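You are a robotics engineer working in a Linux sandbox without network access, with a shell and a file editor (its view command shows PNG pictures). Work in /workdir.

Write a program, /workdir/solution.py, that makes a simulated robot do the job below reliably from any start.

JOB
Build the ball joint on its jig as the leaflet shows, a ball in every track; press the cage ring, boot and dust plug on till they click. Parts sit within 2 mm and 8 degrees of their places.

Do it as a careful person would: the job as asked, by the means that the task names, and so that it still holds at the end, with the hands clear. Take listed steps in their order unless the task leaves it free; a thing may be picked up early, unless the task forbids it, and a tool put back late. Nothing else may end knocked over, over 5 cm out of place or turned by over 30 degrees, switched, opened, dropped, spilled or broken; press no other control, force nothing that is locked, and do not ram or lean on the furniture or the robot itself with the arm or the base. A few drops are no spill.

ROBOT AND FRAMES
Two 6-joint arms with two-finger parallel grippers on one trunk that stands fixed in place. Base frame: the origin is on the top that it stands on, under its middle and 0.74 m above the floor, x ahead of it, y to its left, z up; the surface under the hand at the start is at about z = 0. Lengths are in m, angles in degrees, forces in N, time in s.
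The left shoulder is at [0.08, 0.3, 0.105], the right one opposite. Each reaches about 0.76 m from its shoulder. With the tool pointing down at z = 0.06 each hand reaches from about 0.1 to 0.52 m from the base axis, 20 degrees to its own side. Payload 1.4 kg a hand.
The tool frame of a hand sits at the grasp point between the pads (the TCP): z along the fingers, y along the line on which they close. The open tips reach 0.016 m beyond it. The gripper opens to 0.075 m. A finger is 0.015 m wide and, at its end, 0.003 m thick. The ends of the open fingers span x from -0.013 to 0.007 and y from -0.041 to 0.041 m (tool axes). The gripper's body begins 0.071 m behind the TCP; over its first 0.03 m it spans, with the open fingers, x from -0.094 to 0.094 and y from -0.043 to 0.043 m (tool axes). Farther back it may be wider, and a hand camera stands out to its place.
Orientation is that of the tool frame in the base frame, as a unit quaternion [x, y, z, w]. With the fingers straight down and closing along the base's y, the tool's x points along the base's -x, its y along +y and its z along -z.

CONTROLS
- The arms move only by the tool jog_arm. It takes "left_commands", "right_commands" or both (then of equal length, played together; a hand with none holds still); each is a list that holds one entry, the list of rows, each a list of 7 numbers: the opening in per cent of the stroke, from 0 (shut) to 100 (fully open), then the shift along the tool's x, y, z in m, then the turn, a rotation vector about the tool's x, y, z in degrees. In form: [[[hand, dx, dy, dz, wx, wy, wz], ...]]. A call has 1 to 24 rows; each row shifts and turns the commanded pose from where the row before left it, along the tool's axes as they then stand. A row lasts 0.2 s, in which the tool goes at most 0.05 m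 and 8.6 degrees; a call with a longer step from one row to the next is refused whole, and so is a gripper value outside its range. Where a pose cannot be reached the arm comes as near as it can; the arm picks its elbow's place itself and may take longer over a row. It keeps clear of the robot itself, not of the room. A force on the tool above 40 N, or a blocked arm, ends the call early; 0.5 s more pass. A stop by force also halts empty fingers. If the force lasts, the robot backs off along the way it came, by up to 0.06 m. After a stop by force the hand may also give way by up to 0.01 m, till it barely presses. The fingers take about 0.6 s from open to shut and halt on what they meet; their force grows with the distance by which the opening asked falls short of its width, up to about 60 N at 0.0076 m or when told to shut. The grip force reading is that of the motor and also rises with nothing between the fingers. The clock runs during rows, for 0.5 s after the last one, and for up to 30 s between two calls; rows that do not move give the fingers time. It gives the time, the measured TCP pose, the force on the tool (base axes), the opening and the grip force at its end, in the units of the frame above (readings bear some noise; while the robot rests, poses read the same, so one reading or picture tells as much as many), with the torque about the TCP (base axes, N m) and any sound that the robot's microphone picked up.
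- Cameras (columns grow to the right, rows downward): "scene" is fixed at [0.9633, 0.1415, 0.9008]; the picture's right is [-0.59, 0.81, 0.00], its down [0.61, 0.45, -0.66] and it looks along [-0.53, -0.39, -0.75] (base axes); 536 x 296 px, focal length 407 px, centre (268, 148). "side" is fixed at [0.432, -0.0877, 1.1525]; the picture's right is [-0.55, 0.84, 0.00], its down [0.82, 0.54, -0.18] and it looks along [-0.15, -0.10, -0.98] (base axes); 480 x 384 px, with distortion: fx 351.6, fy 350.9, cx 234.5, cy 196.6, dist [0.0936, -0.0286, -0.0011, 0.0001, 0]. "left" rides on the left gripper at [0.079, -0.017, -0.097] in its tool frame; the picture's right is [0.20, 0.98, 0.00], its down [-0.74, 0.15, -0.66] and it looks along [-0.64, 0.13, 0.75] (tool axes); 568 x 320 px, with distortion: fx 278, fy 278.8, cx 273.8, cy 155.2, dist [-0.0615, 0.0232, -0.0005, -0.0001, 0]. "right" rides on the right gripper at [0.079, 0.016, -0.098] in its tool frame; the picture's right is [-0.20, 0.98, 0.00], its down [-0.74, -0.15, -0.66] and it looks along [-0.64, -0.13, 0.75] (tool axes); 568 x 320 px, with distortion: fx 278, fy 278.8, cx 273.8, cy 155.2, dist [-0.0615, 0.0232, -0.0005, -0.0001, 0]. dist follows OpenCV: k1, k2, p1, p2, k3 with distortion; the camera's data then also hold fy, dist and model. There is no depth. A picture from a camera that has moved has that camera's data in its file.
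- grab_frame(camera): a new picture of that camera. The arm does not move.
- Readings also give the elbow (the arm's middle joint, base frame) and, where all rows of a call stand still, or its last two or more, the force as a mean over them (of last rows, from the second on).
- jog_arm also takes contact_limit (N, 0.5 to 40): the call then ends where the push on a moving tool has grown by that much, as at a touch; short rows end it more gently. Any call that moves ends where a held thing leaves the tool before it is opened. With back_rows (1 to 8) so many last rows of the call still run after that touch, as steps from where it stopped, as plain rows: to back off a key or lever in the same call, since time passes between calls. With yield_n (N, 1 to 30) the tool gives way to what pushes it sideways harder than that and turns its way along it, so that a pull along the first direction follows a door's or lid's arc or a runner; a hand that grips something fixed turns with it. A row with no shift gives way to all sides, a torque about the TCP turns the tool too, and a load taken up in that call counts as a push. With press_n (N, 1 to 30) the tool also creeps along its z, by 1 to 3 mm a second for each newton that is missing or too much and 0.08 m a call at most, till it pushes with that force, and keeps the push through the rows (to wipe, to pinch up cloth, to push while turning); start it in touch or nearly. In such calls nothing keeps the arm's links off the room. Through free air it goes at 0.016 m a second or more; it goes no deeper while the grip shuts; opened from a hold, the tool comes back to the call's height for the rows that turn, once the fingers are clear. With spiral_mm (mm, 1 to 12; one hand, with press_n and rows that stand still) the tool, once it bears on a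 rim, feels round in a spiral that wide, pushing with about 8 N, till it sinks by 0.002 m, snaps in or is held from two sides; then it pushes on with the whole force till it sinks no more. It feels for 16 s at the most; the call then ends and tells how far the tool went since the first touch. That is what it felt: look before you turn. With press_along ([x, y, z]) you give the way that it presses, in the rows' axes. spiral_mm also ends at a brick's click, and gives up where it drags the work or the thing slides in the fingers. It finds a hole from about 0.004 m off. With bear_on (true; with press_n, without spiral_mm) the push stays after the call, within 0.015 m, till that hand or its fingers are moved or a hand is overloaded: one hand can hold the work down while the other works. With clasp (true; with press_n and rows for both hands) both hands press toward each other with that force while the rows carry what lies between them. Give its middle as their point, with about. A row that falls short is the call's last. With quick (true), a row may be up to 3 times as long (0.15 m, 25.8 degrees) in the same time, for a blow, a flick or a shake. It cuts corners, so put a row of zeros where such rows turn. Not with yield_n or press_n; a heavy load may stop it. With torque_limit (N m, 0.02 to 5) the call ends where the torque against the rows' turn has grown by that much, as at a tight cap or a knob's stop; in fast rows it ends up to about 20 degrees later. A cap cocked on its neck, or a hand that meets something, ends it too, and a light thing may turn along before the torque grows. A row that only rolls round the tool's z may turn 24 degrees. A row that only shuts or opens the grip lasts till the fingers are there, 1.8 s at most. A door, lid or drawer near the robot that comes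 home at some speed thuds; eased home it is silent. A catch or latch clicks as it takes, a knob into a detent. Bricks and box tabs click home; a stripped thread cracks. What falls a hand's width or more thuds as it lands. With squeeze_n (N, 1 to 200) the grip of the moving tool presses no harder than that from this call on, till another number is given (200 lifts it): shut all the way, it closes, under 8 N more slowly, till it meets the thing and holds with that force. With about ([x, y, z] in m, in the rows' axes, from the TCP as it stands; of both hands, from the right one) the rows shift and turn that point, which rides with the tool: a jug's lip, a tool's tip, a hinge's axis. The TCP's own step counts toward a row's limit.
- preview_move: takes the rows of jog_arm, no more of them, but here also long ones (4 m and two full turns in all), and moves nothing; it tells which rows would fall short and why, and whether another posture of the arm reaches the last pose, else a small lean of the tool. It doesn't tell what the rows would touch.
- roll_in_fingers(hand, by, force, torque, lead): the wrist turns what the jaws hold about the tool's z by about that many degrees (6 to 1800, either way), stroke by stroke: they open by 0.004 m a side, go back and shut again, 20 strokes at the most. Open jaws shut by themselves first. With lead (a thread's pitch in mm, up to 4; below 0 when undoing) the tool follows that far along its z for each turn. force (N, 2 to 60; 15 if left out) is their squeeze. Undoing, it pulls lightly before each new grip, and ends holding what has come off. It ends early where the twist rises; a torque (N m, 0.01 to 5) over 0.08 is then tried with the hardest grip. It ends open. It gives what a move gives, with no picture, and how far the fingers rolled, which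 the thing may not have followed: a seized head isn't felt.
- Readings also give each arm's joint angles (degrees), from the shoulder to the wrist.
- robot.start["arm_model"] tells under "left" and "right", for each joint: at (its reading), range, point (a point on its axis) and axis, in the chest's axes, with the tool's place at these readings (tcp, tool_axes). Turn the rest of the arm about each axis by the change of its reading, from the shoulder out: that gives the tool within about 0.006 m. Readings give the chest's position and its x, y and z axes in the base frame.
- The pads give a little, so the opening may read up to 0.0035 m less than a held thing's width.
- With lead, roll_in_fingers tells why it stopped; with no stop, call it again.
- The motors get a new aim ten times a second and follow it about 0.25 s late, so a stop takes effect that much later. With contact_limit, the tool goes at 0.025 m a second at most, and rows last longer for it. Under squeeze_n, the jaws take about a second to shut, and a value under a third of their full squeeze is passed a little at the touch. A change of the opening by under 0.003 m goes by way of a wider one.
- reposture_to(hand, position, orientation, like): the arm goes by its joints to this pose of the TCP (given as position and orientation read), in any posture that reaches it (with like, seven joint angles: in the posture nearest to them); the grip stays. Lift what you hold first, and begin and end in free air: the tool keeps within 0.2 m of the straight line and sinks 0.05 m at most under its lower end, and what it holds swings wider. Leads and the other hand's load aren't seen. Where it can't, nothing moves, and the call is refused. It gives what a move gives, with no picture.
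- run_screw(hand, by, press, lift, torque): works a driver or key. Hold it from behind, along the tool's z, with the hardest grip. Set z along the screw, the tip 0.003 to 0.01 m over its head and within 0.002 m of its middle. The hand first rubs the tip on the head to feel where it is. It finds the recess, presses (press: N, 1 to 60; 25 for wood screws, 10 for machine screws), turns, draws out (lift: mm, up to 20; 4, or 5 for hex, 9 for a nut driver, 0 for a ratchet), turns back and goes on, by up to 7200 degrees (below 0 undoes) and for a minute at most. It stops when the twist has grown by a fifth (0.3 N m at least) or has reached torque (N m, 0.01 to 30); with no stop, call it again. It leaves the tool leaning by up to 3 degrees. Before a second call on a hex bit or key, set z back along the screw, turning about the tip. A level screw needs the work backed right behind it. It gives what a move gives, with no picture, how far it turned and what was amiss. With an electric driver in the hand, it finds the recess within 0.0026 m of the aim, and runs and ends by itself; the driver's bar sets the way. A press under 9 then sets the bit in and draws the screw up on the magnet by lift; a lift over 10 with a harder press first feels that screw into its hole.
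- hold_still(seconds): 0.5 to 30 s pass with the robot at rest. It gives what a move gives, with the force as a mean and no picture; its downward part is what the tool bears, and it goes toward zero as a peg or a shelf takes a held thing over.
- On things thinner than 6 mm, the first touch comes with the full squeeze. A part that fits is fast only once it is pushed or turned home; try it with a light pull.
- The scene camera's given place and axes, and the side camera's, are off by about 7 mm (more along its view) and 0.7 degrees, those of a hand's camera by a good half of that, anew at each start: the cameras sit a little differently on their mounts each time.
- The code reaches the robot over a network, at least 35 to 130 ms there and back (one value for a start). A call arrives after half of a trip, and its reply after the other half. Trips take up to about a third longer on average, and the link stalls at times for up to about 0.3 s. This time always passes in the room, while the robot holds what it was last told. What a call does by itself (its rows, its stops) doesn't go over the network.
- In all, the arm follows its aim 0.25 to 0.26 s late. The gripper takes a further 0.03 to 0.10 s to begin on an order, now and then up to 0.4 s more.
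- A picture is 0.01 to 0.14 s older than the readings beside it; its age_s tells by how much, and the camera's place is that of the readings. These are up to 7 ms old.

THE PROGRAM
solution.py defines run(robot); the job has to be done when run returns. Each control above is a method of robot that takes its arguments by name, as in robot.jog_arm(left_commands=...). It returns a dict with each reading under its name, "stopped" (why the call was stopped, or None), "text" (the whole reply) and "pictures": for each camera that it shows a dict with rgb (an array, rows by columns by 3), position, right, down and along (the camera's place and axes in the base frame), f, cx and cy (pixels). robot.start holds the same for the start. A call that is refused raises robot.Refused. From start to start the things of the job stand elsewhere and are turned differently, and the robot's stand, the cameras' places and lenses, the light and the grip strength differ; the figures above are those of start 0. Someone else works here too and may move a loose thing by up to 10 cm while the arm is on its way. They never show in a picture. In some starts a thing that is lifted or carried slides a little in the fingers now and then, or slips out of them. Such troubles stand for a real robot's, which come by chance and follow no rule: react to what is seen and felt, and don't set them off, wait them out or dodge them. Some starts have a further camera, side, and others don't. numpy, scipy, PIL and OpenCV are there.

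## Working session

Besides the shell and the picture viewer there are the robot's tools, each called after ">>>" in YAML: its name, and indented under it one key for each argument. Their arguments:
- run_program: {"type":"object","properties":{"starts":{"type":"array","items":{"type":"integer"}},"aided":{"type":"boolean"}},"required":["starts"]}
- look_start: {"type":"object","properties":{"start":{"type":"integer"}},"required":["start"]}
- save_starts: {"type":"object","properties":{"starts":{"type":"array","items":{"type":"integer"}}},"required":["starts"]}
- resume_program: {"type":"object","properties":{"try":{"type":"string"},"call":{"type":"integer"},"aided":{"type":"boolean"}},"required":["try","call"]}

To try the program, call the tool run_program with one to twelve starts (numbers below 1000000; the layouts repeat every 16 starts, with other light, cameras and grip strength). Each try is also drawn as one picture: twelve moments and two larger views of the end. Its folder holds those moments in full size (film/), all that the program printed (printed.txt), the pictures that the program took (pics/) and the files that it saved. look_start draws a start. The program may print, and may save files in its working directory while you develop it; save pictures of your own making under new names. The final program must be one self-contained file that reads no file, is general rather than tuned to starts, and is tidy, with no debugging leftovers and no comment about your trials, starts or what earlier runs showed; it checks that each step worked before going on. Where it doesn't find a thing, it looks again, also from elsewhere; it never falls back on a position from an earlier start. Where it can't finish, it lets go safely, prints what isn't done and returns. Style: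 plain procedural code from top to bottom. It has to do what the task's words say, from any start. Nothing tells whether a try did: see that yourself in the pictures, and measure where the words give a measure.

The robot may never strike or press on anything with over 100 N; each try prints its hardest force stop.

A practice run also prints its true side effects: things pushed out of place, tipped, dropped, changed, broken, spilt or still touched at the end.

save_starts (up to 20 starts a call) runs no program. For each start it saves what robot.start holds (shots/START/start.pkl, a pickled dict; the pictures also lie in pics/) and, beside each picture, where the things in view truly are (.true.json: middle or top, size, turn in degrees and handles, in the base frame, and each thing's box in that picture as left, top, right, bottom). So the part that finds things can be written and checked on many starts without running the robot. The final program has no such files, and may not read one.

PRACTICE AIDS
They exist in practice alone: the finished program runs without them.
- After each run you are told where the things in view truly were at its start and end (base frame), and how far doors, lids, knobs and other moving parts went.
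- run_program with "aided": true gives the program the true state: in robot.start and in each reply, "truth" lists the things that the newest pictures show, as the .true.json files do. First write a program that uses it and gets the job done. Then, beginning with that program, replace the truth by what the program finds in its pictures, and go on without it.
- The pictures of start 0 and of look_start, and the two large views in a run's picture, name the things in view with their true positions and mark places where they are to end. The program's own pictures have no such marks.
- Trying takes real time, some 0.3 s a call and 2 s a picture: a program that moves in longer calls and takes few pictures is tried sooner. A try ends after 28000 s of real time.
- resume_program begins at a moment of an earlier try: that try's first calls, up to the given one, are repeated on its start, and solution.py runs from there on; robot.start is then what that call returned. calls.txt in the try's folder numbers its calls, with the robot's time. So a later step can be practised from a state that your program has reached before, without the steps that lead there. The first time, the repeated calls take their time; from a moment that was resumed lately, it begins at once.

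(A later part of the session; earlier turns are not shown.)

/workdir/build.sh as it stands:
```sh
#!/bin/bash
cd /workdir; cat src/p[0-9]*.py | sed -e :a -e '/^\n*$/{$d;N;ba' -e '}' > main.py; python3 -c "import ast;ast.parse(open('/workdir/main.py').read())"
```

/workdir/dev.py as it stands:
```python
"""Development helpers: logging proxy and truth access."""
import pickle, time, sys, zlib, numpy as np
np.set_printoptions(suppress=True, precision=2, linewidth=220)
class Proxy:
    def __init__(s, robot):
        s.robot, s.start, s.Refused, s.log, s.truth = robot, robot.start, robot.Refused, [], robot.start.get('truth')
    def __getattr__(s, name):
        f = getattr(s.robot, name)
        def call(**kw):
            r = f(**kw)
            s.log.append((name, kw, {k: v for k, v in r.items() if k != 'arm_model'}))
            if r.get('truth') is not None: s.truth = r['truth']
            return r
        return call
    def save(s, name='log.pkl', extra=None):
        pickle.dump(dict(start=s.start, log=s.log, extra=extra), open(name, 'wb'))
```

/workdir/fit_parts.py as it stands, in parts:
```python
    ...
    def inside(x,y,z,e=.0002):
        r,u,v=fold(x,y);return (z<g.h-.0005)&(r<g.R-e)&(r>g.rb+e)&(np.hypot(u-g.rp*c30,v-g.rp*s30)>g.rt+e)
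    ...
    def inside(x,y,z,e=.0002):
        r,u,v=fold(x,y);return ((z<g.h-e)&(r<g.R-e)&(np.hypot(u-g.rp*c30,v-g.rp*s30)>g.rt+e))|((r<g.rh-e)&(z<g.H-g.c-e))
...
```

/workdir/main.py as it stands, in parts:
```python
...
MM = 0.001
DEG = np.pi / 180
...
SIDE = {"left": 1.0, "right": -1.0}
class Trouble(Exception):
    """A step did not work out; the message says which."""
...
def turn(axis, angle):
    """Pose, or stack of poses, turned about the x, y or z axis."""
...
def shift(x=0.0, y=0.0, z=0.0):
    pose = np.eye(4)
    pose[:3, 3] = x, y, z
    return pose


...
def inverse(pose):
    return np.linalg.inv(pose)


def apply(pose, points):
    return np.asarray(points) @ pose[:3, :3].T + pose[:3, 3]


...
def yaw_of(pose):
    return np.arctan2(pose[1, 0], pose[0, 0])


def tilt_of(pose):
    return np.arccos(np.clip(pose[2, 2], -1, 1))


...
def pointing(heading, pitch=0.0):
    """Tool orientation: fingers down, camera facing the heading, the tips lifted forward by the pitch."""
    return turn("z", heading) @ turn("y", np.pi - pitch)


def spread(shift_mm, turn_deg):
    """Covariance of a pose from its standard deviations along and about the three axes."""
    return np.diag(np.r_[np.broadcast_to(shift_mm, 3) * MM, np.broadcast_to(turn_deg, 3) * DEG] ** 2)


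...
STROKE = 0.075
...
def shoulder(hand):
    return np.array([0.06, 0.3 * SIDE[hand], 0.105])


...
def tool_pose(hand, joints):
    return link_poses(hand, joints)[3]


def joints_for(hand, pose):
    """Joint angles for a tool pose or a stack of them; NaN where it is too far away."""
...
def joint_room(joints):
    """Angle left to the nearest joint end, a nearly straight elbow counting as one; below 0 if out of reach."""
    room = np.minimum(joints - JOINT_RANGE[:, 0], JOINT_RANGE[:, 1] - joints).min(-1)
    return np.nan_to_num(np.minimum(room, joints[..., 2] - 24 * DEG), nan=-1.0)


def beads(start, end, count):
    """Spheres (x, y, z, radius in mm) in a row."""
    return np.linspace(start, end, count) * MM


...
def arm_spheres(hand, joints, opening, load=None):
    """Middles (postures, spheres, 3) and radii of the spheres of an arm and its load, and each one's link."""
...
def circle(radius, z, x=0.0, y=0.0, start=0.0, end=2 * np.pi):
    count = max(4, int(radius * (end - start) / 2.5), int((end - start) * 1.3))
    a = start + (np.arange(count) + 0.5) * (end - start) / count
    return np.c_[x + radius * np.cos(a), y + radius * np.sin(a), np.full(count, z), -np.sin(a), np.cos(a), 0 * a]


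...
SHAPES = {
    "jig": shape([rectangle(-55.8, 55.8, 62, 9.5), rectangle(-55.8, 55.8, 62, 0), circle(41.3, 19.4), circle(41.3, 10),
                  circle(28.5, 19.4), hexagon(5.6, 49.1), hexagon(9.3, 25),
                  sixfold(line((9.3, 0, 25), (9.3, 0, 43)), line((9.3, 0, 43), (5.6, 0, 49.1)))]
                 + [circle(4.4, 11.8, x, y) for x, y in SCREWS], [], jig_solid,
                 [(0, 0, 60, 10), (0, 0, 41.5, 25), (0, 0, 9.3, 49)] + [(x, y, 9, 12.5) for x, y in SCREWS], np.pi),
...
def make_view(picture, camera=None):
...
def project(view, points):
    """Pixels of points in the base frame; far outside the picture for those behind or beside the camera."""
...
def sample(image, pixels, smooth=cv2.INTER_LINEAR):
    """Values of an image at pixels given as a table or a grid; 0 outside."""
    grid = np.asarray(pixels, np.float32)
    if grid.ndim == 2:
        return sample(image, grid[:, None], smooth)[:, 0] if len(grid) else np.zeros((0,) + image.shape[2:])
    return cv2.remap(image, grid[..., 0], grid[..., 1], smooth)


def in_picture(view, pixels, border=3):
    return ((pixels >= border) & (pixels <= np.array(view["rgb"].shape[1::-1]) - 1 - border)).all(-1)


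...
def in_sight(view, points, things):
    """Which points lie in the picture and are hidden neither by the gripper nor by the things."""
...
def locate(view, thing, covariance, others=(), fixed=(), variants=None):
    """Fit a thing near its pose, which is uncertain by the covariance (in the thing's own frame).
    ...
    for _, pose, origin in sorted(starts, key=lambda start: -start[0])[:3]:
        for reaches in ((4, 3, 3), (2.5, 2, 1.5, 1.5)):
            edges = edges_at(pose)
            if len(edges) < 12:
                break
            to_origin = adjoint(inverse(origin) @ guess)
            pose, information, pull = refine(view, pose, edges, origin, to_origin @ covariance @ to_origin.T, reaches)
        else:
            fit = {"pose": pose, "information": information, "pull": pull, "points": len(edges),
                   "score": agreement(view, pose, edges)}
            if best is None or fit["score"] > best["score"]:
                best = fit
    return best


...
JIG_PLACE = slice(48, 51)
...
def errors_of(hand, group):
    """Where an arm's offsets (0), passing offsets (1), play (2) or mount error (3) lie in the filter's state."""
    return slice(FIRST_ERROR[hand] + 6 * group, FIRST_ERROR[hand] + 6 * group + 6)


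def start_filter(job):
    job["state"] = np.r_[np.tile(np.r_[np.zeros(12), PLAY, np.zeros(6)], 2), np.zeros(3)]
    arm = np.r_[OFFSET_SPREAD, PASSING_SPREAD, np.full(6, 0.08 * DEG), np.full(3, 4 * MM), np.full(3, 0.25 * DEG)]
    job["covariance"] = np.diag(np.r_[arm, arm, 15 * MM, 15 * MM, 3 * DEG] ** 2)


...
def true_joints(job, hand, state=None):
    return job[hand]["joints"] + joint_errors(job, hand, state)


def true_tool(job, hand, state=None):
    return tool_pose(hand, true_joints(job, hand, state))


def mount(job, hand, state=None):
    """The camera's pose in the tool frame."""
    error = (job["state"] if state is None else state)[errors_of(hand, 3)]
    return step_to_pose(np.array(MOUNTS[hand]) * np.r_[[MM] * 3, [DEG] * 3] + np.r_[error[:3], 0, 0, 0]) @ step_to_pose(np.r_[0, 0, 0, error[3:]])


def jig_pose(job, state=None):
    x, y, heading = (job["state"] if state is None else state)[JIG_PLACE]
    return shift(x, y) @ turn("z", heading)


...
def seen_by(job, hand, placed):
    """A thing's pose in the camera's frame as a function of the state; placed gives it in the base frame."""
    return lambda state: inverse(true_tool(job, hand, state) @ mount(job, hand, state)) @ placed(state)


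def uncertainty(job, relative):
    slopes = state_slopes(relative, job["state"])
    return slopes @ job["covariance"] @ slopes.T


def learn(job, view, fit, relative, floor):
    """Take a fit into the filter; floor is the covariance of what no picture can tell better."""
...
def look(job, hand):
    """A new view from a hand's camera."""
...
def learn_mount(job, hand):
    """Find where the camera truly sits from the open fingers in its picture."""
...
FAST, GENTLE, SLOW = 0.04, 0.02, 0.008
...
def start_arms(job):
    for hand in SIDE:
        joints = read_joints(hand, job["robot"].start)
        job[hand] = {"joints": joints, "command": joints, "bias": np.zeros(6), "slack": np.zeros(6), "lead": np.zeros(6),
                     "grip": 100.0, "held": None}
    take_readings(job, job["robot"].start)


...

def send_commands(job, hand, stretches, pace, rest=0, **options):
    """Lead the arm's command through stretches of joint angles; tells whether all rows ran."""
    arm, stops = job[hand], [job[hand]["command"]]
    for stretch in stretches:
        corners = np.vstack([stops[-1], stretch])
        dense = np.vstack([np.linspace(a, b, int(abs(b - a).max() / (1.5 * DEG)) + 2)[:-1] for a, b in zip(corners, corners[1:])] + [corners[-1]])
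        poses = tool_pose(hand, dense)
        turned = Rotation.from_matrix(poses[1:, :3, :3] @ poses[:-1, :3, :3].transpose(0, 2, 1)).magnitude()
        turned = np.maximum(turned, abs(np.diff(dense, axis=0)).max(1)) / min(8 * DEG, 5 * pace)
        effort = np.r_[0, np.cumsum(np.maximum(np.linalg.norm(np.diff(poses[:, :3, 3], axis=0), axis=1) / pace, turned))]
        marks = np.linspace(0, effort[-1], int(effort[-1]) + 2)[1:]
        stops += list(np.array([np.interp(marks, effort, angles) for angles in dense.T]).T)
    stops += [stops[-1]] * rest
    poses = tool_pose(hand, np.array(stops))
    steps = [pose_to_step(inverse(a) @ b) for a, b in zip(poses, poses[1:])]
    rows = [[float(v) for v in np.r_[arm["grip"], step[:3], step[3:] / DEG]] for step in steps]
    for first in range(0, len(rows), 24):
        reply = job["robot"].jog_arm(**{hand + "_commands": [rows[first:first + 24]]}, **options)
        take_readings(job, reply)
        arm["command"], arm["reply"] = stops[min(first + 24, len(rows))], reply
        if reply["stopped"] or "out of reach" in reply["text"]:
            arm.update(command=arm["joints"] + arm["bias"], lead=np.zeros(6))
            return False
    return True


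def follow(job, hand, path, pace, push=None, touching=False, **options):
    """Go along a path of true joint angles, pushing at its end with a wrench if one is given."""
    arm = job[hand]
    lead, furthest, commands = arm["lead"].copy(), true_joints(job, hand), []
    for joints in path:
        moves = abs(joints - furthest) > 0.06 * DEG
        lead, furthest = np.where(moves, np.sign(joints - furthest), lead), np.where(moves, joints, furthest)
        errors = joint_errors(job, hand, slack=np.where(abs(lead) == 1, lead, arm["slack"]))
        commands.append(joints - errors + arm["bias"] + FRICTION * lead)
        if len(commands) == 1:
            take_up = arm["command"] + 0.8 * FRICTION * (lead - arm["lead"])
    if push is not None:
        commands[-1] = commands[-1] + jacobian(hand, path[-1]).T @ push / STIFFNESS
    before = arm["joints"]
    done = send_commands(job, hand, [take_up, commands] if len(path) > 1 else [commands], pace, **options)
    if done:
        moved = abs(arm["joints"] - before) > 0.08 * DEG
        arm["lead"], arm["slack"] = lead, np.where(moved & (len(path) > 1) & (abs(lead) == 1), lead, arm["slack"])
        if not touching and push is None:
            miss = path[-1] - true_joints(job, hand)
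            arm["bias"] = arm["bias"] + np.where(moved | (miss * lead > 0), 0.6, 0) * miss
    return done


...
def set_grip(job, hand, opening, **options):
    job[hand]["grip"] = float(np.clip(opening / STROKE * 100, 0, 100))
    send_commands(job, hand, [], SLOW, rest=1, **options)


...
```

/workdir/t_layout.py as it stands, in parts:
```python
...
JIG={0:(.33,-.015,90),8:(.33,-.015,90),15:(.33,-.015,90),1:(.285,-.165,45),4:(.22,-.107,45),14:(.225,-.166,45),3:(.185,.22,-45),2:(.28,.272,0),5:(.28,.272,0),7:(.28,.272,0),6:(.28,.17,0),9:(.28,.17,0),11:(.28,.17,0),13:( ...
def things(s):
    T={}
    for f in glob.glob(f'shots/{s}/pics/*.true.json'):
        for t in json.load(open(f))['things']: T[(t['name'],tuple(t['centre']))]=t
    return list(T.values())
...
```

View /workdir/tmp/m1.png

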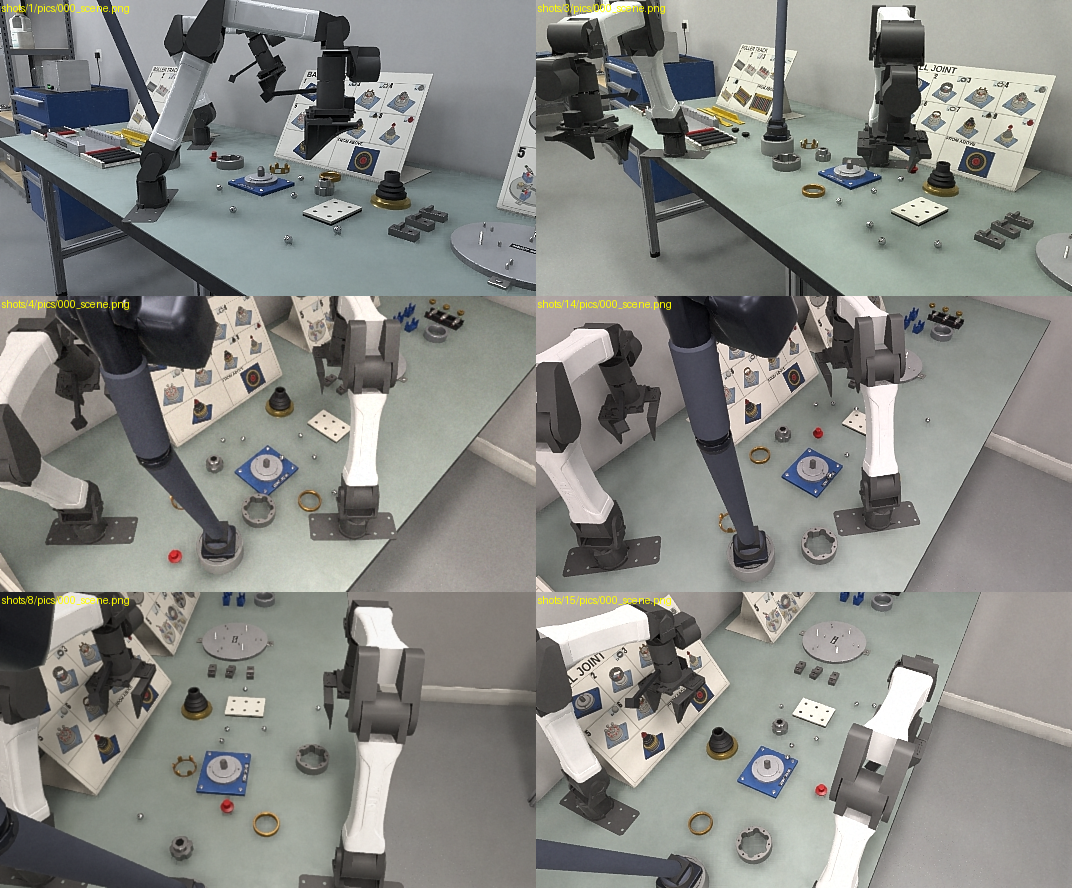

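```bash
cd /workdir
sed -i 's/^STIFFNESS = .*/STIFFNESS = np.array([80.0, 80.0, 80.0, 10.0, 10.0, 10.0])/' src/p6_motion.py
cat > src/p7_plan.py <<'E'
# ---------------------------------------------------------------- keeping clear of things
#
# The chart is a grid over the bench, square to the jig, that marks where bare bench has been seen.
# Whatever else lies in front of the jig or beside it counts as low clutter. Whatever lies behind it
# counts as a leaflet, whose face leans back from the last bare place, and then comes the wall.

CELL, CHART_SIZE = 0.004, 401
LEAFLET_LINE, WALL_LINE, LEAFLET_SLOPE = 0.17, 0.47, 1.75
CLUTTER, BOOT_HIGH = 0.04, 0.075
LEVELS = np.array([CLUTTER, BOOT_HIGH, 0.11, 0.15, 0.19, 0.23, 0.275, 2.0])
MARGIN = 0.012


def start_chart(job):
    steps = (np.arange(CHART_SIZE) - CHART_SIZE // 2) * CELL
    local = np.dstack([*np.meshgrid(steps, steps, indexing="ij"), np.zeros((CHART_SIZE, CHART_SIZE))])
    job["chart"] = {"frame": jig_pose(job), "local": local, "points": apply(jig_pose(job), local),
                    "bare": np.zeros((CHART_SIZE, CHART_SIZE), bool)}
    chart_obstacles(job)


def chart_obstacles(job):
    """For each level, the distance of each cell from what may stand that high; below 0 inside."""
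    chart = job["chart"]
    depth, clear = chart["local"][..., 0], chart["bare"].copy()
    for thing in standing(job):
        clear |= np.linalg.norm(chart["points"][..., :2] - thing["pose"][:2, 3], axis=2) < SHAPES[thing["kind"]]["radius"] + 8 * MM
    covered = ndimage.binary_opening(~clear, np.ones((3, 3)), border_value=1)
    wide = ndimage.binary_opening(covered & (depth > LEAFLET_LINE), np.ones((7, 5)))
    front = np.where(wide, depth, np.inf).min(0)
    leaflet = np.where(depth >= front, np.clip((depth - front) * LEAFLET_SLOPE, CLUTTER + MM, 0.27), 0)
    boot_known = any(thing["kind"] == "boot" for thing in job["things"])
    low = np.where(boot_known & (np.linalg.norm(chart["local"], axis=2) < 0.5), CLUTTER, BOOT_HIGH)
    tall = np.where(depth > WALL_LINE, 2.0, leaflet)
    layers = [covered] + [tall > below for below in LEVELS[:-1]] + [covered & (low > CLUTTER)]
    chart["distances"] = np.dstack([cv2.distanceTransform(np.uint8(~layer), cv2.DIST_L2, 5).clip(0, 999)
                                    - cv2.distanceTransform(np.uint8(layer), cv2.DIST_L2, 5) for layer in layers]) * CELL


def chart_cells(job, points):
    cells = np.round(apply(inverse(job["chart"]["frame"]), points)[..., :2] / CELL).astype(int) + CHART_SIZE // 2
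    return tuple(np.moveaxis(np.clip(cells, 0, CHART_SIZE - 1), -1, 0))


def standing(job):
    return [thing for thing in job["things"] if thing["place"] != "hand"]


def upright_distance(aside, above):
    """Distance from an upright body, given how far a point is beside it and above it."""
    return np.hypot(np.maximum(aside, 0), np.maximum(above, 0)) + np.minimum(np.maximum(aside, above), 0)


def load_spheres(thing):
    """Spheres in the tool frame that enclose a held thing."""
    if thing is None:
        return None
    spheres, bottom = [], 0.0
    for _, _, radius, top in SHAPES[thing["kind"]]["hull"]:
        size = min(radius, (top - bottom) / 2)
        count = int(np.ceil(np.pi * (radius - size) / size)) + 1
        angles = np.arange(count) * 2 * np.pi / count
        spheres += [((radius - size) * np.cos(a), (radius - size) * np.sin(a), (top + bottom) / 2, size * 1.15) for a in angles]
        bottom = top
    return np.c_[apply(thing["in_tool"], np.array(spheres)[:, :3]), np.array(spheres)[:, 3]]


def gaps(job, hand, joints, opening, held=None, skip=()):
    """Clearance of each posture (rows) from each kind of obstacle (columns); the first is low clutter."""
    middles, radii, link = arm_spheres(hand, joints, opening, load_spheres(held))
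    heights, outer = middles[..., 2], link > 0

    def from_spheres(others, sizes, which):
        between = np.linalg.norm(middles[:, which, None] - others[..., None, :, :], axis=3)
        return (between - radii[which, None] - sizes).min((1, 2))

    def from_cylinders(cylinders):
        x, y, radius, top = np.array(cylinders).T
        aside = np.hypot(middles[:, outer, :1] - x, middles[:, outer, 1:2] - y) - radius
        return (upright_distance(aside, heights[:, outer, None] - top) - radii[outer, None]).min((1, 2))

    if "chart" in job:
        aside = job["chart"]["distances"][chart_cells(job, middles)]
        apart = upright_distance(aside, heights[..., None] - np.r_[LEVELS, BOOT_HIGH]) - radii[:, None]
        columns = [apart[:, outer][..., [0, -1]].min((1, 2)), apart[:, outer, 1:-2].min((1, 2)), apart[..., -2].min(1)]
    else:
        columns = [(heights - radii - BOOT_HIGH)[:, outer].min(1)]
    other = "left" if hand == "right" else "right"
    other_middles, other_radii, _ = arm_spheres(other, true_joints(job, other), job[other]["opening"])
    pole = beads((0, 0, 60, 32), (-200, 0, 560, 45), 16)
    columns += [(heights - radii).min(1) + MARGIN,
                from_spheres(other_middles[0], other_radii + 0.01, link >= 0),
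                from_spheres(pole[:, :3], pole[:, 3], link >= 0),
                from_spheres(middles[:, link == 0], radii[link == 0] - MARGIN, link == 3),
                from_cylinders([(0, 0, 0.052, 0.05)] + [(*shoulder(side)[:2], 0.045, 0.15) for side in SIDE])]
    for thing in standing(job):
        if not any(thing is skipped for skipped in skip):
            hull = SHAPES[thing["kind"]]["hull"]
            columns.append(from_cylinders(np.c_[apply(thing["pose"], hull[:, :3] * [1, 1, 0])[:, :2], hull[:, 2], hull[:, 3] + thing["pose"][2, 3]]))
    return np.array(columns).T


def filled(corners, step=3 * DEG):
    """Postures at short steps along joint angles from corner to corner."""
    return np.vstack([np.linspace(a, b, int(abs(b - a).max() / step) + 2)[:-1] for a, b in zip(corners, corners[1:])] + [corners[-1]])


def is_clear(job, hand, corners):
    """Whether a route keeps its margin, or at least gains room from its two ends on."""
    path = filled(corners)
    if joint_room(path).min() < min(DEG, joint_room(path[[0, -1]]).min() - 1e-6):
        return False
    room = gaps(job, hand, path, job[hand]["opening"], job[hand]["held"])
    gone = np.r_[0, np.cumsum(np.linalg.norm(np.diff(tool_pose(hand, path)[:, :3, 3], axis=0), axis=1))][:, None]
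    gain = np.where(room[0] < -0.02, 0.0, 0.06)
    return bool((room >= np.minimum(MARGIN, np.minimum(room[0] + gain * gone, room[-1] + 0.06 * (gone[-1] - gone)) - 2 * MM)).all())


def raised(hand, joints, height):
    """Posture with the tool at least that high, drawn toward the shoulder as far as that takes."""
    pose = tool_pose(hand, joints)
    inward = np.r_[(shoulder(hand) - pose[:3, 3])[:2], 0]
    for part in np.arange(0, 0.5, 0.05):
        lifted = joints_for(hand, shift(*(inward * part + [0, 0, max(height - pose[2, 3], 0)])) @ pose)
        if joint_room(lifted) > 2 * DEG:
            return lifted
    return joints


def route(job, hand, goal, effort=150):
    """Corners of a clear way from the arm's posture to the goal; None if none is found."""
    start = true_joints(job, hand)
    if is_clear(job, hand, [start, goal]):
        return [start, goal]
    for height in (0.06, 0.075, 0.09, 0.11, 0.13, 0.15, 0.17):
        corners = [start, raised(hand, start, height), raised(hand, goal, height), goal]
        if is_clear(job, hand, corners):
            return corners
    ends = [raised(hand, joints, tool_pose(hand, joints)[2, 3] + 0.04) for joints in (start, goal)]
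    bank = job[hand]["bank"]
    detour = (abs(bank - start) + abs(bank - goal)) @ [2, 1.5, 1.5, 1, 1, 0.4]
    for k, via in enumerate(bank[np.argsort(detour * job["dice"].uniform(1, 1.5, len(bank)))[:effort]]):
        corners = [start, *ends[:1][:k % 2], via, *ends[1:][:k // 2 % 2], goal]
        if is_clear(job, hand, corners):
            return corners
    return None


def travel(job, hand, goal, pace=FAST, effort=150):
    """Move to a posture by a clear way; False if there is none."""
    corners = route(job, hand, goal, effort)
    if corners is None:
        return False
    for start, end in zip(corners, corners[1:]):
        if abs(end - start).max() > 1e-6 and not follow(job, hand, filled([start, end])[1:], pace):
            raise Trouble("the %s arm was stopped on its way" % hand)
    return True


def posture_bank(job, hand, count=9000):
    """Many postures with the hand well above the bench, to look from and to pass through."""
    radius, bearing, height, heading, pitch = job["dice"].uniform(
        [0.12, -np.pi, 0.085, -110 * DEG, -25 * DEG], [0.52, np.pi, 0.21, 110 * DEG, 25 * DEG], (count, 5)).T
    poses = pointing(bearing + heading, pitch)
    poses[:, :3, 3] = np.c_[shoulder(hand)[:2] + radius[:, None] * np.c_[np.cos(bearing), np.sin(bearing)], height]
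    joints = joints_for(hand, poses)
    return joints[joint_room(joints) > 7 * DEG]


E
cat > src/p8_jig.py <<'E'
# ---------------------------------------------------------------- finding the jig

NEARLY_SHUT = 0.003
JIG_FLOOR = spread(0.15, 0.12)


def bird_view(view, image, corner, size, z, cell):
    """An image of the view as seen from above at the height z; rows run along x, columns along y."""
    x, y = np.meshgrid(corner[0] + np.arange(size[0]) * cell, corner[1] + np.arange(size[1]) * cell, indexing="ij")
    return sample(image, project(view, np.dstack([x, y, np.full(x.shape, z)])))


def peaks(scores, count, apart):
    """Cells of the highest local maxima."""
    cells = np.argwhere((scores == ndimage.maximum_filter(scores, apart)) & (scores > 0))
    return cells[np.argsort(-scores[tuple(cells.T)])[:count]]


def blue_plates(views):
    """Poses, up to a quarter turn, at which the views show something like the jig's blue plate; best first."""
    corner, cell, seen = np.array([-0.3, -0.7]), 0.004, 0
    for view in views:
        red, green, blue = cv2.split(view["rgb"].astype(np.float32))
        seen = seen + bird_view(view, np.float32((blue > 1.35 * red) & (blue > 1.1 * green) & (blue > 45)), corner, (300, 350), 0.01, cell)
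    x, y = np.meshgrid(*[np.arange(-28, 29) * cell] * 2, indexing="ij")
    angles, scores = np.arange(0, 90, 5) * DEG, []
    for a in angles:
        edge = np.maximum(abs(x * np.cos(a) + y * np.sin(a)), abs(y * np.cos(a) - x * np.sin(a)))
        plate, middle, round_it = (edge < 0.059) & (np.hypot(x, y) > 0.043), np.hypot(x, y) < 0.03, (edge > 0.064) & (edge < 0.085)
        scores.append(cv2.filter2D(seen, -1, np.float32(plate / plate.sum() - 0.7 * middle / middle.sum() - round_it / round_it.sum())))
    best, which = np.max(scores, 0), np.argmax(scores, 0)
    return [shift(*(corner + found * cell)) @ turn("z", angles[which[tuple(found)]])
            for found in peaks(best, 3, 25) if best[tuple(found)] > 0.12]


def label_contrast(view, pose):
    """How much less blue the plate is where its label belongs than on the opposite side."""
    strip = np.array([(x, y, 10) for x in (-52, -50, -48) for y in range(-26, 27, 4)]) * MM
    shares = []
    for points in (apply(pose, strip), apply(pose, strip * [-1, 1, 1])):
        points = points[in_sight(view, points, [{"kind": "jig", "pose": pose}])]
        red, _, blue = sample(view["rgb"], project(view, points)).astype(float).T
        shares.append(np.mean(blue > 1.35 * red + 8) if len(points) > 8 else 0.5)
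    return shares[1] - shares[0]


def refresh(job):
    """Bring the poses of the jig, of what is mounted on it and of what is held up to date."""
    for thing in job["things"]:
        if thing["place"] == "jig":
            thing["pose"] = jig_pose(job) @ thing["on_jig"]
        elif thing["place"] == "hand":
            thing["pose"] = true_tool(job, thing["hand"]) @ thing["in_tool"]


def sightings(job, hand, postures, points):
    """Which points each posture's camera has in its picture beside the shut fingers, their distances and steepness."""
    cameras = tool_pose(hand, postures) @ mount(job, hand)
    offsets = points - cameras[:, None, :3, 3]
    lens = job[hand]["lens"]
    pixels = project(lens, offsets @ cameras[:, :3, :3])
    distances = np.linalg.norm(offsets, axis=2)
    seen = in_picture(lens, pixels, 16) & (sample(lens["blind"], pixels, cv2.INTER_NEAREST) == 0)
    return seen, distances, -offsets[..., 2] / distances


def go_to_best(job, hand, postures, merits, tries=25):
    """Move to the best of the postures that is free and can be reached."""
    order = np.argsort(-merits)[:400]
    order = order[merits[order] > 0]
    if len(order):
        free = gaps(job, hand, postures[order], job[hand]["opening"], job[hand]["held"]).min(1) > MARGIN
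        for index in order[free][:tries]:
            if travel(job, hand, postures[index], effort=20):
                return True
    return False


def jig_merits(job, hand, postures, pose):
    """How well each posture shows a jig at this pose."""
    marks = np.array([(x, y, 10) for x in (-62, 0, 62) for y in (-62, 0, 62)] + [(0, 0, 50)]) * MM
    seen, distances, steepness = sightings(job, hand, postures, apply(pose, marks))
    return seen.mean(1) ** 4 * np.minimum(steepness[:, 4], 0.8) / np.maximum(distances[:, 4], 0.2)


def check_jig(job, hand, view=None, variants=None):
    """Correct the readings by the jig, with what is mounted on it, in a picture."""
    view = look(job, hand) if view is None else view
    refresh(job)
    jig, relative = job["things"][0], seen_by(job, hand, lambda state: jig_pose(job, state))
    mounted = [thing for thing in job["things"][1:] if thing["place"] == "jig"]
    others = [thing for thing in job["things"] if thing["place"] != "jig"]
    fit = locate(view, jig, uncertainty(job, relative) + JIG_FLOOR, others, mounted, variants)
    note(job, "jig", view, fit)
    if fit is None or fit["score"] < 0.36 or fit["points"] < 60:
        return False
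    learn(job, view, fit, relative, JIG_FLOOR)
    refresh(job)
    return True


def recognise_jig(job, hand):
    """Look for the jig in a new picture of this hand and take its place into the filter."""
    view, best = look(job, hand), (0.0, None)
    for rough in blue_plates([view]):
        for quarter in turn("z", np.arange(2) * np.pi / 2):
            fit = locate(view, {"kind": "jig", "pose": rough @ quarter}, spread((5, 5, 10), (3, 3, 4)), variants=list(turn("z", np.arange(-6, 7, 3) * DEG)))
            if fit is not None and fit["score"] > 0.36 and fit["points"] > 150:
                contrast = label_contrast(view, fit["pose"])
                note(job, "recognise %.2f" % contrast, view, fit)
                if abs(contrast) > 0.3 and fit["score"] + abs(contrast) > best[0]:
                    best = fit["score"] + abs(contrast), fit["pose"] @ turn("z", np.pi * (contrast < 0))
    if best[1] is None:
        return False
    job["state"][JIG_PLACE] = best[1][0, 3], best[1][1, 3], yaw_of(best[1])
    job["things"] = [{"kind": "jig", "place": "jig", "on_jig": np.eye(4)}]
    return check_jig(job, hand, view, list(turn("z", np.arange(-4, 5, 2) * DEG)))


def wake(job, hand):
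    """Get an arm ready for use: find its camera's mount and shut the fingers, so that they hide little."""
    arm = job[hand]
    if "bank" in arm:
        return
    set_grip(job, hand, STROKE)
    if not any(learn_mount(job, hand) for _ in range(2)):
        print("the %s camera did not find its fingers; going on with its nominal place" % hand)
    set_grip(job, hand, NEARLY_SHUT)
    view = look(job, hand)
    arm["lens"] = dict(view, camera=np.eye(4), blind=cv2.dilate(np.uint8(view["fingers"]), np.ones((15, 15))))
    arm["bank"], arm["looked_from"] = posture_bank(job, hand), []


def tucked_postures(job, hand):
    """Postures drawn in toward the shoulder along the arm's present bearing, which are safe before anything is known."""
    now = true_tool(job, hand)[:3, 3]
    bearing, poses = np.arctan2(*(now - shoulder(hand))[1::-1]), []
    for radius in (0.14, 0.17, 0.2, 0.24):
        for heading in np.arange(-110, 111, 10) * DEG:
            for pitch in np.arange(-30, 21, 10) * DEG:
                place = shoulder(hand)[:2] + radius * np.array([np.cos(bearing), np.sin(bearing)])
                poses.append(shift(*place, 0.16) @ pointing(bearing + heading, pitch))
    postures = joints_for(hand, np.array(poses))
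    return postures[(joint_room(postures) > 5 * DEG) & (postures[:, 1] > -35 * DEG)]


def find_jig(job):
    """Find the jig roughly with the fixed cameras, then closely with a hand; else look all round with both."""
    robot = job["robot"]
    fixed = [name for name in robot.start["pictures"] if name not in SIDE]
    pictures = [robot.start["pictures"][name] for name in fixed]
    for attempt in range(3):
        places = blue_plates([make_view(picture) for picture in pictures])
        if attempt:
            places += [shift(x, y) for x, y in ((0.3, 0.0), (0.28, 0.25), (0.28, -0.25), (0.45, 0.12), (0.45, -0.12))]
        for place in places:
            hands = sorted(SIDE, key=lambda hand: np.linalg.norm(place[:3, 3] - shoulder(hand)))
            for hand in hands[:1 + min(attempt, 1)]:
                wake(job, hand)
                postures = tucked_postures(job, hand)
                merits = jig_merits(job, hand, postures, place) * job["dice"].uniform(1, 1 + attempt, len(postures))
                if go_to_best(job, hand, postures, merits + 1e-6) and recognise_jig(job, hand):
                    return
        pictures = [robot.grab_frame(camera=name)["pictures"][name] for name in fixed]
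    raise Trouble("the jig was not found")


def calibrate(job, hand, count=5):
    """Look at the jig from postures that differ much, till the arm's errors are known."""
    wake(job, hand)
    arm, good = job[hand], 0
    for _ in range(2 * count):
        novelty = np.ones(len(arm["bank"]))
        for earlier in arm["looked_from"]:
            novelty = np.minimum(novelty, np.linalg.norm((arm["bank"] - earlier) * [1, 1, 1, 1, 1, 0.6], axis=1) / 1.5)
        if not go_to_best(job, hand, arm["bank"], novelty * np.sqrt(jig_merits(job, hand, arm["bank"], jig_pose(job)))):
            break
        arm["looked_from"].append(true_joints(job, hand))
        view = look(job, hand)
        if check_jig(job, hand, view, list(turn("z", np.arange(-6, 7, 3) * DEG)) if good < 2 else None):
            good += 1
            job["views"].append(view)
        if good == count:
            break
    if good < 2:
        raise Trouble("the %s camera could not make out the jig" % hand)
    arm["calibrated"] = True


def note(job, what, view, fit):
    if "note" in job:
        job["note"](what, view, fit)


E
python3 - <<'E'
import re
s=open('/workdir/src/p6_motion.py').read()
s=s.replace("""        corners = np.vstack([stops[-1], stretch])
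        dense = np.vstack([np.linspace(a, b, int(abs(b - a).max() / (1.5 * DEG)) + 2)[:-1] for a, b in zip(corners, corners[1:])] + [corners[-1]])
""","""        dense = filled(np.vstack([stops[-1], stretch]), 1.5 * DEG)
""")
f='''def filled(corners, step=3 * DEG):
    """Postures at short steps along joint angles from corner to corner."""
    return np.vstack([np.linspace(a, b, int(abs(b - a).max() / step) + 2)[:-1] for a, b in zip(corners, corners[1:])] + [corners[-1]])


'''
s=s.replace("def send_commands(",f+"def send_commands(")
s=s.replace("np.where(moved | (miss * lead > 0), 0.6, 0) * miss","np.where(moved, 0.35, np.where(miss * lead > 0, 0.7, 0)) * miss")
open('/workdir/src/p6_motion.py','w').write(s)
p=open('/workdir/src/p7_plan.py').read().replace(f,'')
open('/workdir/src/p7_plan.py','w').write(p)
E
./build.sh; cat > t_blue.py <<'E'
import pickle,time
from main import *
from t_layout import JIG
for s in range(16):
    st=pickle.load(open(f'shots/{s}/start.pkl','rb')); out=[]
    for cams in (['scene'],['scene','side']):
        t=time.time(); P=blue_plates([make_view(st['pictures'][c]) for c in cams])
        out.append([(round(float(p[0,3]),3),round(float(p[1,3]),3),round(float(yaw_of(p)/DEG))) for p in P])
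    print(s,JIG[s],out,round(time.time()-t,2))
E
python3 t_blue.py
```

```text
0 (0.33, -0.015, 90) [[(0.332, -0.02, 0), (0.428, -0.016, 0), (0.34, 0.068, 0)], [(0.328, -0.016, 0), (0.42, -0.016, 0), (0.232, -0.016, 0)]] 0.17
1 (0.285, -0.165, 45) [[(0.296, -0.168, 45), (-0.3, -0.232, 45), (-0.108, -0.252, 30)], [(0.288, -0.168, 45), (-0.3, -0.232, 45), (0.208, -0.112, 60)]] 0.17
2 (0.28, 0.272, 0) [[(0.296, 0.272, 0), (0.296, 0.18, 0), (0.296, 0.368, 0)], [(0.296, 0.276, 0), (0.296, 0.18, 0), (0.296, 0.368, 0)]] 0.16
3 (0.185, 0.22, -45) [[(0.2, 0.22, 45), (0.24, -0.396, 30), (0.264, 0.28, 45)], [(0.18, 0.224, 45), (0.26, 0.28, 45), (0.24, -0.396, 30)]] 0.17
4 (0.22, -0.107, 45) [[(0.228, -0.1, 45), (0.896, -0.588, 45), (0.16, -0.036, 45)], [(0.22, -0.108, 45), (0.152, -0.044, 45), (0.284, -0.172, 45)]] 0.16
5 (0.28, 0.272, 0) [[(0.296, 0.276, 0), (0.296, 0.184, 0), (0.212, 0.272, 0)], [(0.292, 0.272, 0), (0.292, 0.18, 0), (0.212, 0.272, 0)]] 0.16
6 (0.28, 0.17, 0) [[(0.3, 0.184, 0), (0.896, 0.392, 0), (0.296, 0.088, 0)], [(0.296, 0.172, 0), (0.896, 0.392, 0), (0.288, 0.08, 0)]] 0.16
7 (0.28, 0.272, 0) [[(0.288, 0.284, 0), (0.888, 0.54, 80), (0.288, 0.192, 0)], [(0.284, 0.276, 0), (0.276, 0.184, 0), (0.2, 0.276, 0)]] 0.16
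8 (0.33, -0.015, 90) [[(0.332, -0.012, 0), (0.236, -0.012, 0), (0.328, -0.092, 0)], [(0.328, -0.012, 0), (0.236, -0.012, 0), (0.42, -0.012, 0)]] 0.16
9 (0.28, 0.17, 0) [[(0.272, 0.164, 0), (0.272, 0.068, 0), (0.856, 0.456, 80)], [(0.28, 0.168, 0), (0.276, 0.072, 0), (0.284, 0.26, 0)]] 0.15
10 (0.28, 0.075, 0) [[(0.268, 0.072, 0), (0.896, 0.492, 0), (0.896, 0.408, 0)], [(0.28, 0.076, 0), (0.276, -0.02, 0), (0.896, 0.492, 0)]] 0.17
11 (0.28, 0.17, 0) [[(0.272, 0.156, 0), (0.272, 0.064, 0), (0.892, 0.564, 30)], [(0.28, 0.164, 0), (0.276, 0.068, 0), (0.268, 0.26, 10)]] 0.17
12 (0.28, 0.075, 0) [[(0.296, 0.064, 0), (0.292, 0.16, 0), (0.568, -0.02, 0)], [(0.292, 0.068, 0), (0.284, 0.16, 0), (0.292, -0.024, 0)]] 0.18
13 (0.28, 0.17, 0) [[(0.296, 0.168, 0), (0.296, 0.072, 0), (0.296, 0.26, 0)], [(0.292, 0.168, 0), (0.292, 0.076, 0), (0.288, 0.26, 0)]] 0.17
14 (0.225, -0.166, 45) [[(0.236, -0.168, 45), (0.168, -0.1, 45), (0.896, -0.656, 0)], [(0.228, -0.164, 45), (0.16, -0.104, 45), (0.896, -0.7, 45)]] 0.18
15 (0.33, -0.015, 90) [[(0.344, -0.016, 0), (0.248, -0.016, 0), (0.436, -0.02, 0)], [(0.34, -0.016, 0), (0.248, -0.016, 0), (0.432, -0.02, 0)]] 0.18
```

```bash
cd /workdir && python3 - <<'E'
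s=open('/workdir/src/p8_jig.py').read()
s=s.replace("""    return [shift(*(corner + found * cell)) @ turn("z", angles[which[tuple(found)]])
            for found in peaks(best, 3, 25) if best[tuple(found)] > 0.12]""","""    poses = [shift(*(corner + found * cell)) @ turn("z", angles[which[tuple(found)]])
             for found in peaks(best, 4, 61) if best[tuple(found)] > 0.12]
    return [pose for pose in poses if min(np.linalg.norm(pose[:3, 3] - shoulder(hand)) for hand in SIDE) < 0.6]""")
s=s.replace("""recognise_jig(job, hand):
                    return
""","""recognise_jig(job, hand):
                    return hand
""")
open('/workdir/src/p8_jig.py','w').write(s)
E
cat > src/p9_survey.py <<'E'
# ---------------------------------------------------------------- searching the bench

def start_search(job):
    """Spots on the bench, each with the chance that a part lies there unseen."""
    x, y = (grid.ravel() for grid in np.meshgrid(np.arange(-0.4, 0.33, 0.03), np.arange(-0.6, 0.61, 0.03)))
    spots = apply(jig_pose(job), np.c_[x, y, 0 * x])
    within = np.min([np.linalg.norm(spots - shoulder(hand), axis=1) for hand in SIDE], 0) < 0.72
    job["spots"] = spots[within]
    job["doubt"] = (np.exp(-(np.hypot(x, y) / 0.36) ** 2) * np.where((x > LEAFLET_LINE) | (x < -0.3), 0.4, 1))[within]


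def insight(job, hand, postures):
    """The chance that each posture's picture reveals a ball on each spot."""
    seen, distances, steepness = sightings(job, hand, postures, job["spots"])
    return seen * np.interp(distances, [0.3, 0.45, 0.65], [0.85, 0.55, 0.0]) * np.interp(steepness, [0.25, 0.55], [0.3, 1])


def search_merits(job, hand):
    bank = job[hand]["bank"]
    return insight(job, hand, bank) @ job["doubt"] / (1 + 0.08 * abs(bank - true_joints(job, hand)).max(1))


E
./build.sh
cat >> dev.py <<'E'
def overlay(view, what, fit, M):
    import cv2
    im = view['rgb'].copy(); k = 2
    im = cv2.resize((255 * (im / 255.) ** .8).astype('uint8'), None, fx=k, fy=k, interpolation=cv2.INTER_CUBIC)
    if fit is not None and 'edges' in fit:
        for q in (M.project(view, M.apply(fit['pose'], fit['edges'][:, :3])) + .5) * k - .5:
            cv2.circle(im, (int(q[0] * 8), int(q[1] * 8)), 6, (255, 0, 0), -1, cv2.LINE_AA, 3)
    return im[::-1, ::-1].copy()
def slim(view):
    return {k: v for k, v in view.items() if k not in ('tones', 'energy', 'grain')}
def fat(v, M):
    w = M.make_view(dict(rgb=v['rgb'], f=v['lens'][0, 0], fy=v['lens'][1, 1], cx=v['lens'][0, 2], cy=v['lens'][1, 2], dist=v['distortion']), v['camera'])
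    w.update(v); return w
E
python3 - <<'E'
s=open('/workdir/src/p4_vision.py').read()
s=s.replace('''"pull": pull, "points": len(edges),
''','''"pull": pull, "edges": edges, "points": len(edges),
''')
open('/workdir/src/p4_vision.py','w').write(s)
E
./build.sh; cat > solution.py <<'E'
import sys; sys.path.insert(0,'/workdir')
from main import *
import main as M, dev
def run(robot):
    R=dev.Proxy(robot); job={'robot':R,'things':[],'views':[],'dice':np.random.default_rng(1)}
    notes=[]
    def note(what,view,fit):
        print(len(R.log),what,view['hand'],None if fit is None else ('%.2f %d'%(fit['score'],fit['points']),fit['pose'][:3,3]/MM,round(yaw_of(fit['pose'])/DEG,1),round(tilt_of(fit['pose'])/DEG,1)))
        notes.append((what,dev.slim(view),fit))
    job['note']=note
    try:
        start_filter(job); start_arms(job)
        hand=find_jig(job); start_chart(job); start_search(job)
        hands=[hand]+[h for h in SIDE if h!=hand and apply(inverse(jig_pose(job)),shoulder(h))[0]<-0.1]
        for h in hands:
            calibrate(job,h,5 if h==hand else 3)
            print(h,'offs',job['state'][errors_of(h,0)]/DEG,'sd',np.sqrt(np.diag(job['covariance']))[errors_of(h,0)]/DEG,job['state'][JIG_PLACE])
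            for k in range(7 if h==hand else 3):
                m=search_merits(job,h)
                if not go_to_best(job,h,job[h]['bank'],m): print('no view'); break
                v=look(job,h); v['survey']=True; job['views'].append(v)
                job['doubt']*=1-insight(job,h,true_joints(job,h)[None])[0]
                print(h,'survey',k,v['tool'][:3,3],'doubt',job['doubt'].sum())
    finally:
        R.save(extra=dict(notes=notes,views=[dev.slim(v) for v in job['views']],jig=jig_pose(job),state=job['state']))
E
```

```text
(no output)
```

>>> run_program:
  starts: [7,8]
  aided: true

```text
start 7: the program crashed; ended at 5 s after 6 calls; force stops 0; side effects: none; picture: runs/008_start7/film.png
truly, at the start (base frame, m): outer race middle [0.258, 0.452, 0.013], turned -5.0 degrees; ball cage middle [0.38, 0.516, 0.009], turned -9.0 degrees; inner race middle [0.404, 0.344, 0.017], turned 54.0 degrees; steel ball middle [0.449, 0.264, 0.008], turned -4.0 degrees; steel ball middle [0.418, 0.208, 0.008], turned 44.0 degrees; steel ball middle [0.138, 0.19, 0.008], turned -116.0 degrees; steel ball middle [0.191, 0.128, 0.008], turned -89.0 degrees; steel ball middle [0.257, 0.369, 0.008], turned 18.0 degrees; steel ball middle [0.146, -0.018, 0.008], turned 13.0 degrees; cage ring middle [0.13, 0.103, 0.006], turned 173.0 degrees; rubber boot middle [0.411, 0.018, 0.035], turned 155.0 degrees; dust plug middle [0.165, 0.242, 0.015], turned -37.0 degrees; stepped jaw middle [0.383, -0.119, 0.012], turned -87.0 degrees; stepped jaw middle [0.327, -0.119, 0.012], turned -96.0 degrees; leaflet middle [0.617, -0.4, 0.133], turned -90.0 degrees; leaflet middle [0.596, 0.145, 0.133], turned -93.0 degrees
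truly, at the end (base frame, m): outer race middle [0.258, 0.452, 0.013], turned -5.0 degrees; ball cage middle [0.38, 0.516, 0.009], turned -9.0 degrees; inner race middle [0.404, 0.344, 0.017], turned 54.0 degrees; steel ball middle [0.418, 0.208, 0.008], turned 44.0 degrees; steel ball middle [0.138, 0.19, 0.008], turned -116.0 degrees; steel ball middle [0.191, 0.128, 0.008], turned -89.0 degrees; steel ball middle [0.257, 0.369, 0.008], turned 18.0 degrees; steel ball middle [0.146, -0.018, 0.008], turned 13.0 degrees; cage ring middle [0.13, 0.103, 0.006], turned 173.0 degrees; rubber boot middle [0.411, 0.018, 0.035], turned 155.0 degrees; dust plug middle [0.165, 0.242, 0.015], turned -37.0 degrees; stepped jaw middle [0.383, -0.119, 0.012], turned -87.0 degrees; stepped jaw middle [0.327, -0.119, 0.012], turned -96.0 degrees; leaflet middle [0.617, -0.4, 0.133], turned -90.0 degrees; stepped jaw middle [0.267, -0.119, 0.012], turned -86.0 degrees; probe cradle middle [0.408, -0.552, 0.018], turned -87.0 degrees
Traceback (most recent call last):
  File "solution.py", line 13, in run
    hand=find_jig(job); start_chart(job); start_search(job)
  File "/workdir/main.py", line 1153, in find_jig
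    if go_to_best(job, hand, postures, merits + 1e-6) and recognise_jig(job, hand):
                                                          ~~~~~~~~~~~~~^^^^^^^^^^^
  File "/workdir/main.py", line 1098, in recognise_jig
    fit = locate(view, {"kind": "jig", "pose": rough @ quarter}, spread((5, 5, 10), (3, 3, 4)), variants=list(turn("z", np.arange(-6, 7, 3) * DEG)))
  File "/workdir/main.py", line 525, in locate
    grain = view["grain"] * ~view["fingers"][..., None] if thing.get("place") != "hand" else view["grain"]
            ~~~~~~~~~~~~~~^~~~~~~~~~~~~~~~~~~~~~~~~~~~~
ValueError: operands could not be broadcast together with shapes (320,568,2) (320,567,1)

start 8: the program crashed; ended at 5 s after 6 calls; force stops 0; side effects: none; picture: runs/008_start8/film.png
truly, at the start (base frame, m): outer race middle [0.383, -0.222, 0.013], turned 5.0 degrees; ball cage middle [0.339, 0.08, 0.009], turned 68.0 degrees; inner race middle [0.124, 0.037, 0.017], turned -96.0 degrees; steel ball middle [0.192, 0.144, 0.008], turned 162.0 degrees; steel ball middle [0.575, -0.237, 0.008], turned 51.0 degrees; steel ball middle [0.483, -0.097, 0.008], turned -9.0 degrees; steel ball middle [0.472, 0.0, 0.008], turned 78.0 degrees; steel ball middle [0.639, -0.027, 0.008], turned 162.0 degrees; steel ball middle [0.43, 0.007, 0.008], turned 80.0 degrees; cage ring middle [0.197, -0.128, 0.006], turned 165.0 degrees; rubber boot middle [0.548, 0.096, 0.035], turned -135.0 degrees; dust plug middle [0.231, -0.039, 0.015], turned -112.0 degrees; leaflet middle [0.463, 0.321, 0.133], turned -9.0 degrees; ball holder middle [0.565, -0.037, 0.005], turned 0.0 degrees; stepped jaw middle [0.719, 0.083, 0.012], turned 3.0 degrees; stepped jaw middle [0.719, 0.027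, 0.012], turned -6.0 degrees
truly, at the end (base frame, m): outer race middle [0.383, -0.222, 0.013], turned 5.0 degrees; ball cage middle [0.339, 0.08, 0.009], turned 68.0 degrees; inner race middle [0.124, 0.037, 0.017], turned -96.0 degrees; steel ball middle [0.192, 0.144, 0.008], turned 162.0 degrees; steel ball middle [0.575, -0.237, 0.008], turned 51.0 degrees; steel ball middle [0.483, -0.097, 0.008], turned -9.0 degrees; steel ball middle [0.472, 0.0, 0.008], turned 78.0 degrees; steel ball middle [0.43, 0.007, 0.008], turned 80.0 degrees; cage ring middle [0.197, -0.128, 0.006], turned 165.0 degrees; rubber boot middle [0.548, 0.096, 0.035], turned -135.0 degrees; dust plug middle [0.231, -0.039, 0.015], turned -112.0 degrees; leaflet middle [0.463, 0.321, 0.133], turned -9.0 degrees; ball holder middle [0.565, -0.037, 0.005], turned 0.0 degrees; stepped jaw middle [0.719, 0.083, 0.012], turned 3.0 degrees; stepped jaw middle [0.719, 0.027, 0.012], turned -6.0 degrees; stepped jaw middle [0.719, -0.033, 0.012], turned 4.0 degrees
Traceback (most recent call last):
  File "solution.py", line 13, in run
    hand=find_jig(job); start_chart(job); start_search(job)
  File "/workdir/main.py", line 1153, in find_jig
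    if go_to_best(job, hand, postures, merits + 1e-6) and recognise_jig(job, hand):
                                                          ~~~~~~~~~~~~~^^^^^^^^^^^
  File "/workdir/main.py", line 1098, in recognise_jig
    fit = locate(view, {"kind": "jig", "pose": rough @ quarter}, spread((5, 5, 10), (3, 3, 4)), variants=list(turn("z", np.arange(-6, 7, 3) * DEG)))
  File "/workdir/main.py", line 525, in locate
    grain = view["grain"] * ~view["fingers"][..., None] if thing.get("place") != "hand" else view["grain"]
            ~~~~~~~~~~~~~~^~~~~~~~~~~~~~~~~~~~~~~~~~~~~
ValueError: operands could not be broadcast together with shapes (320,568,2) (320,567,1)
```

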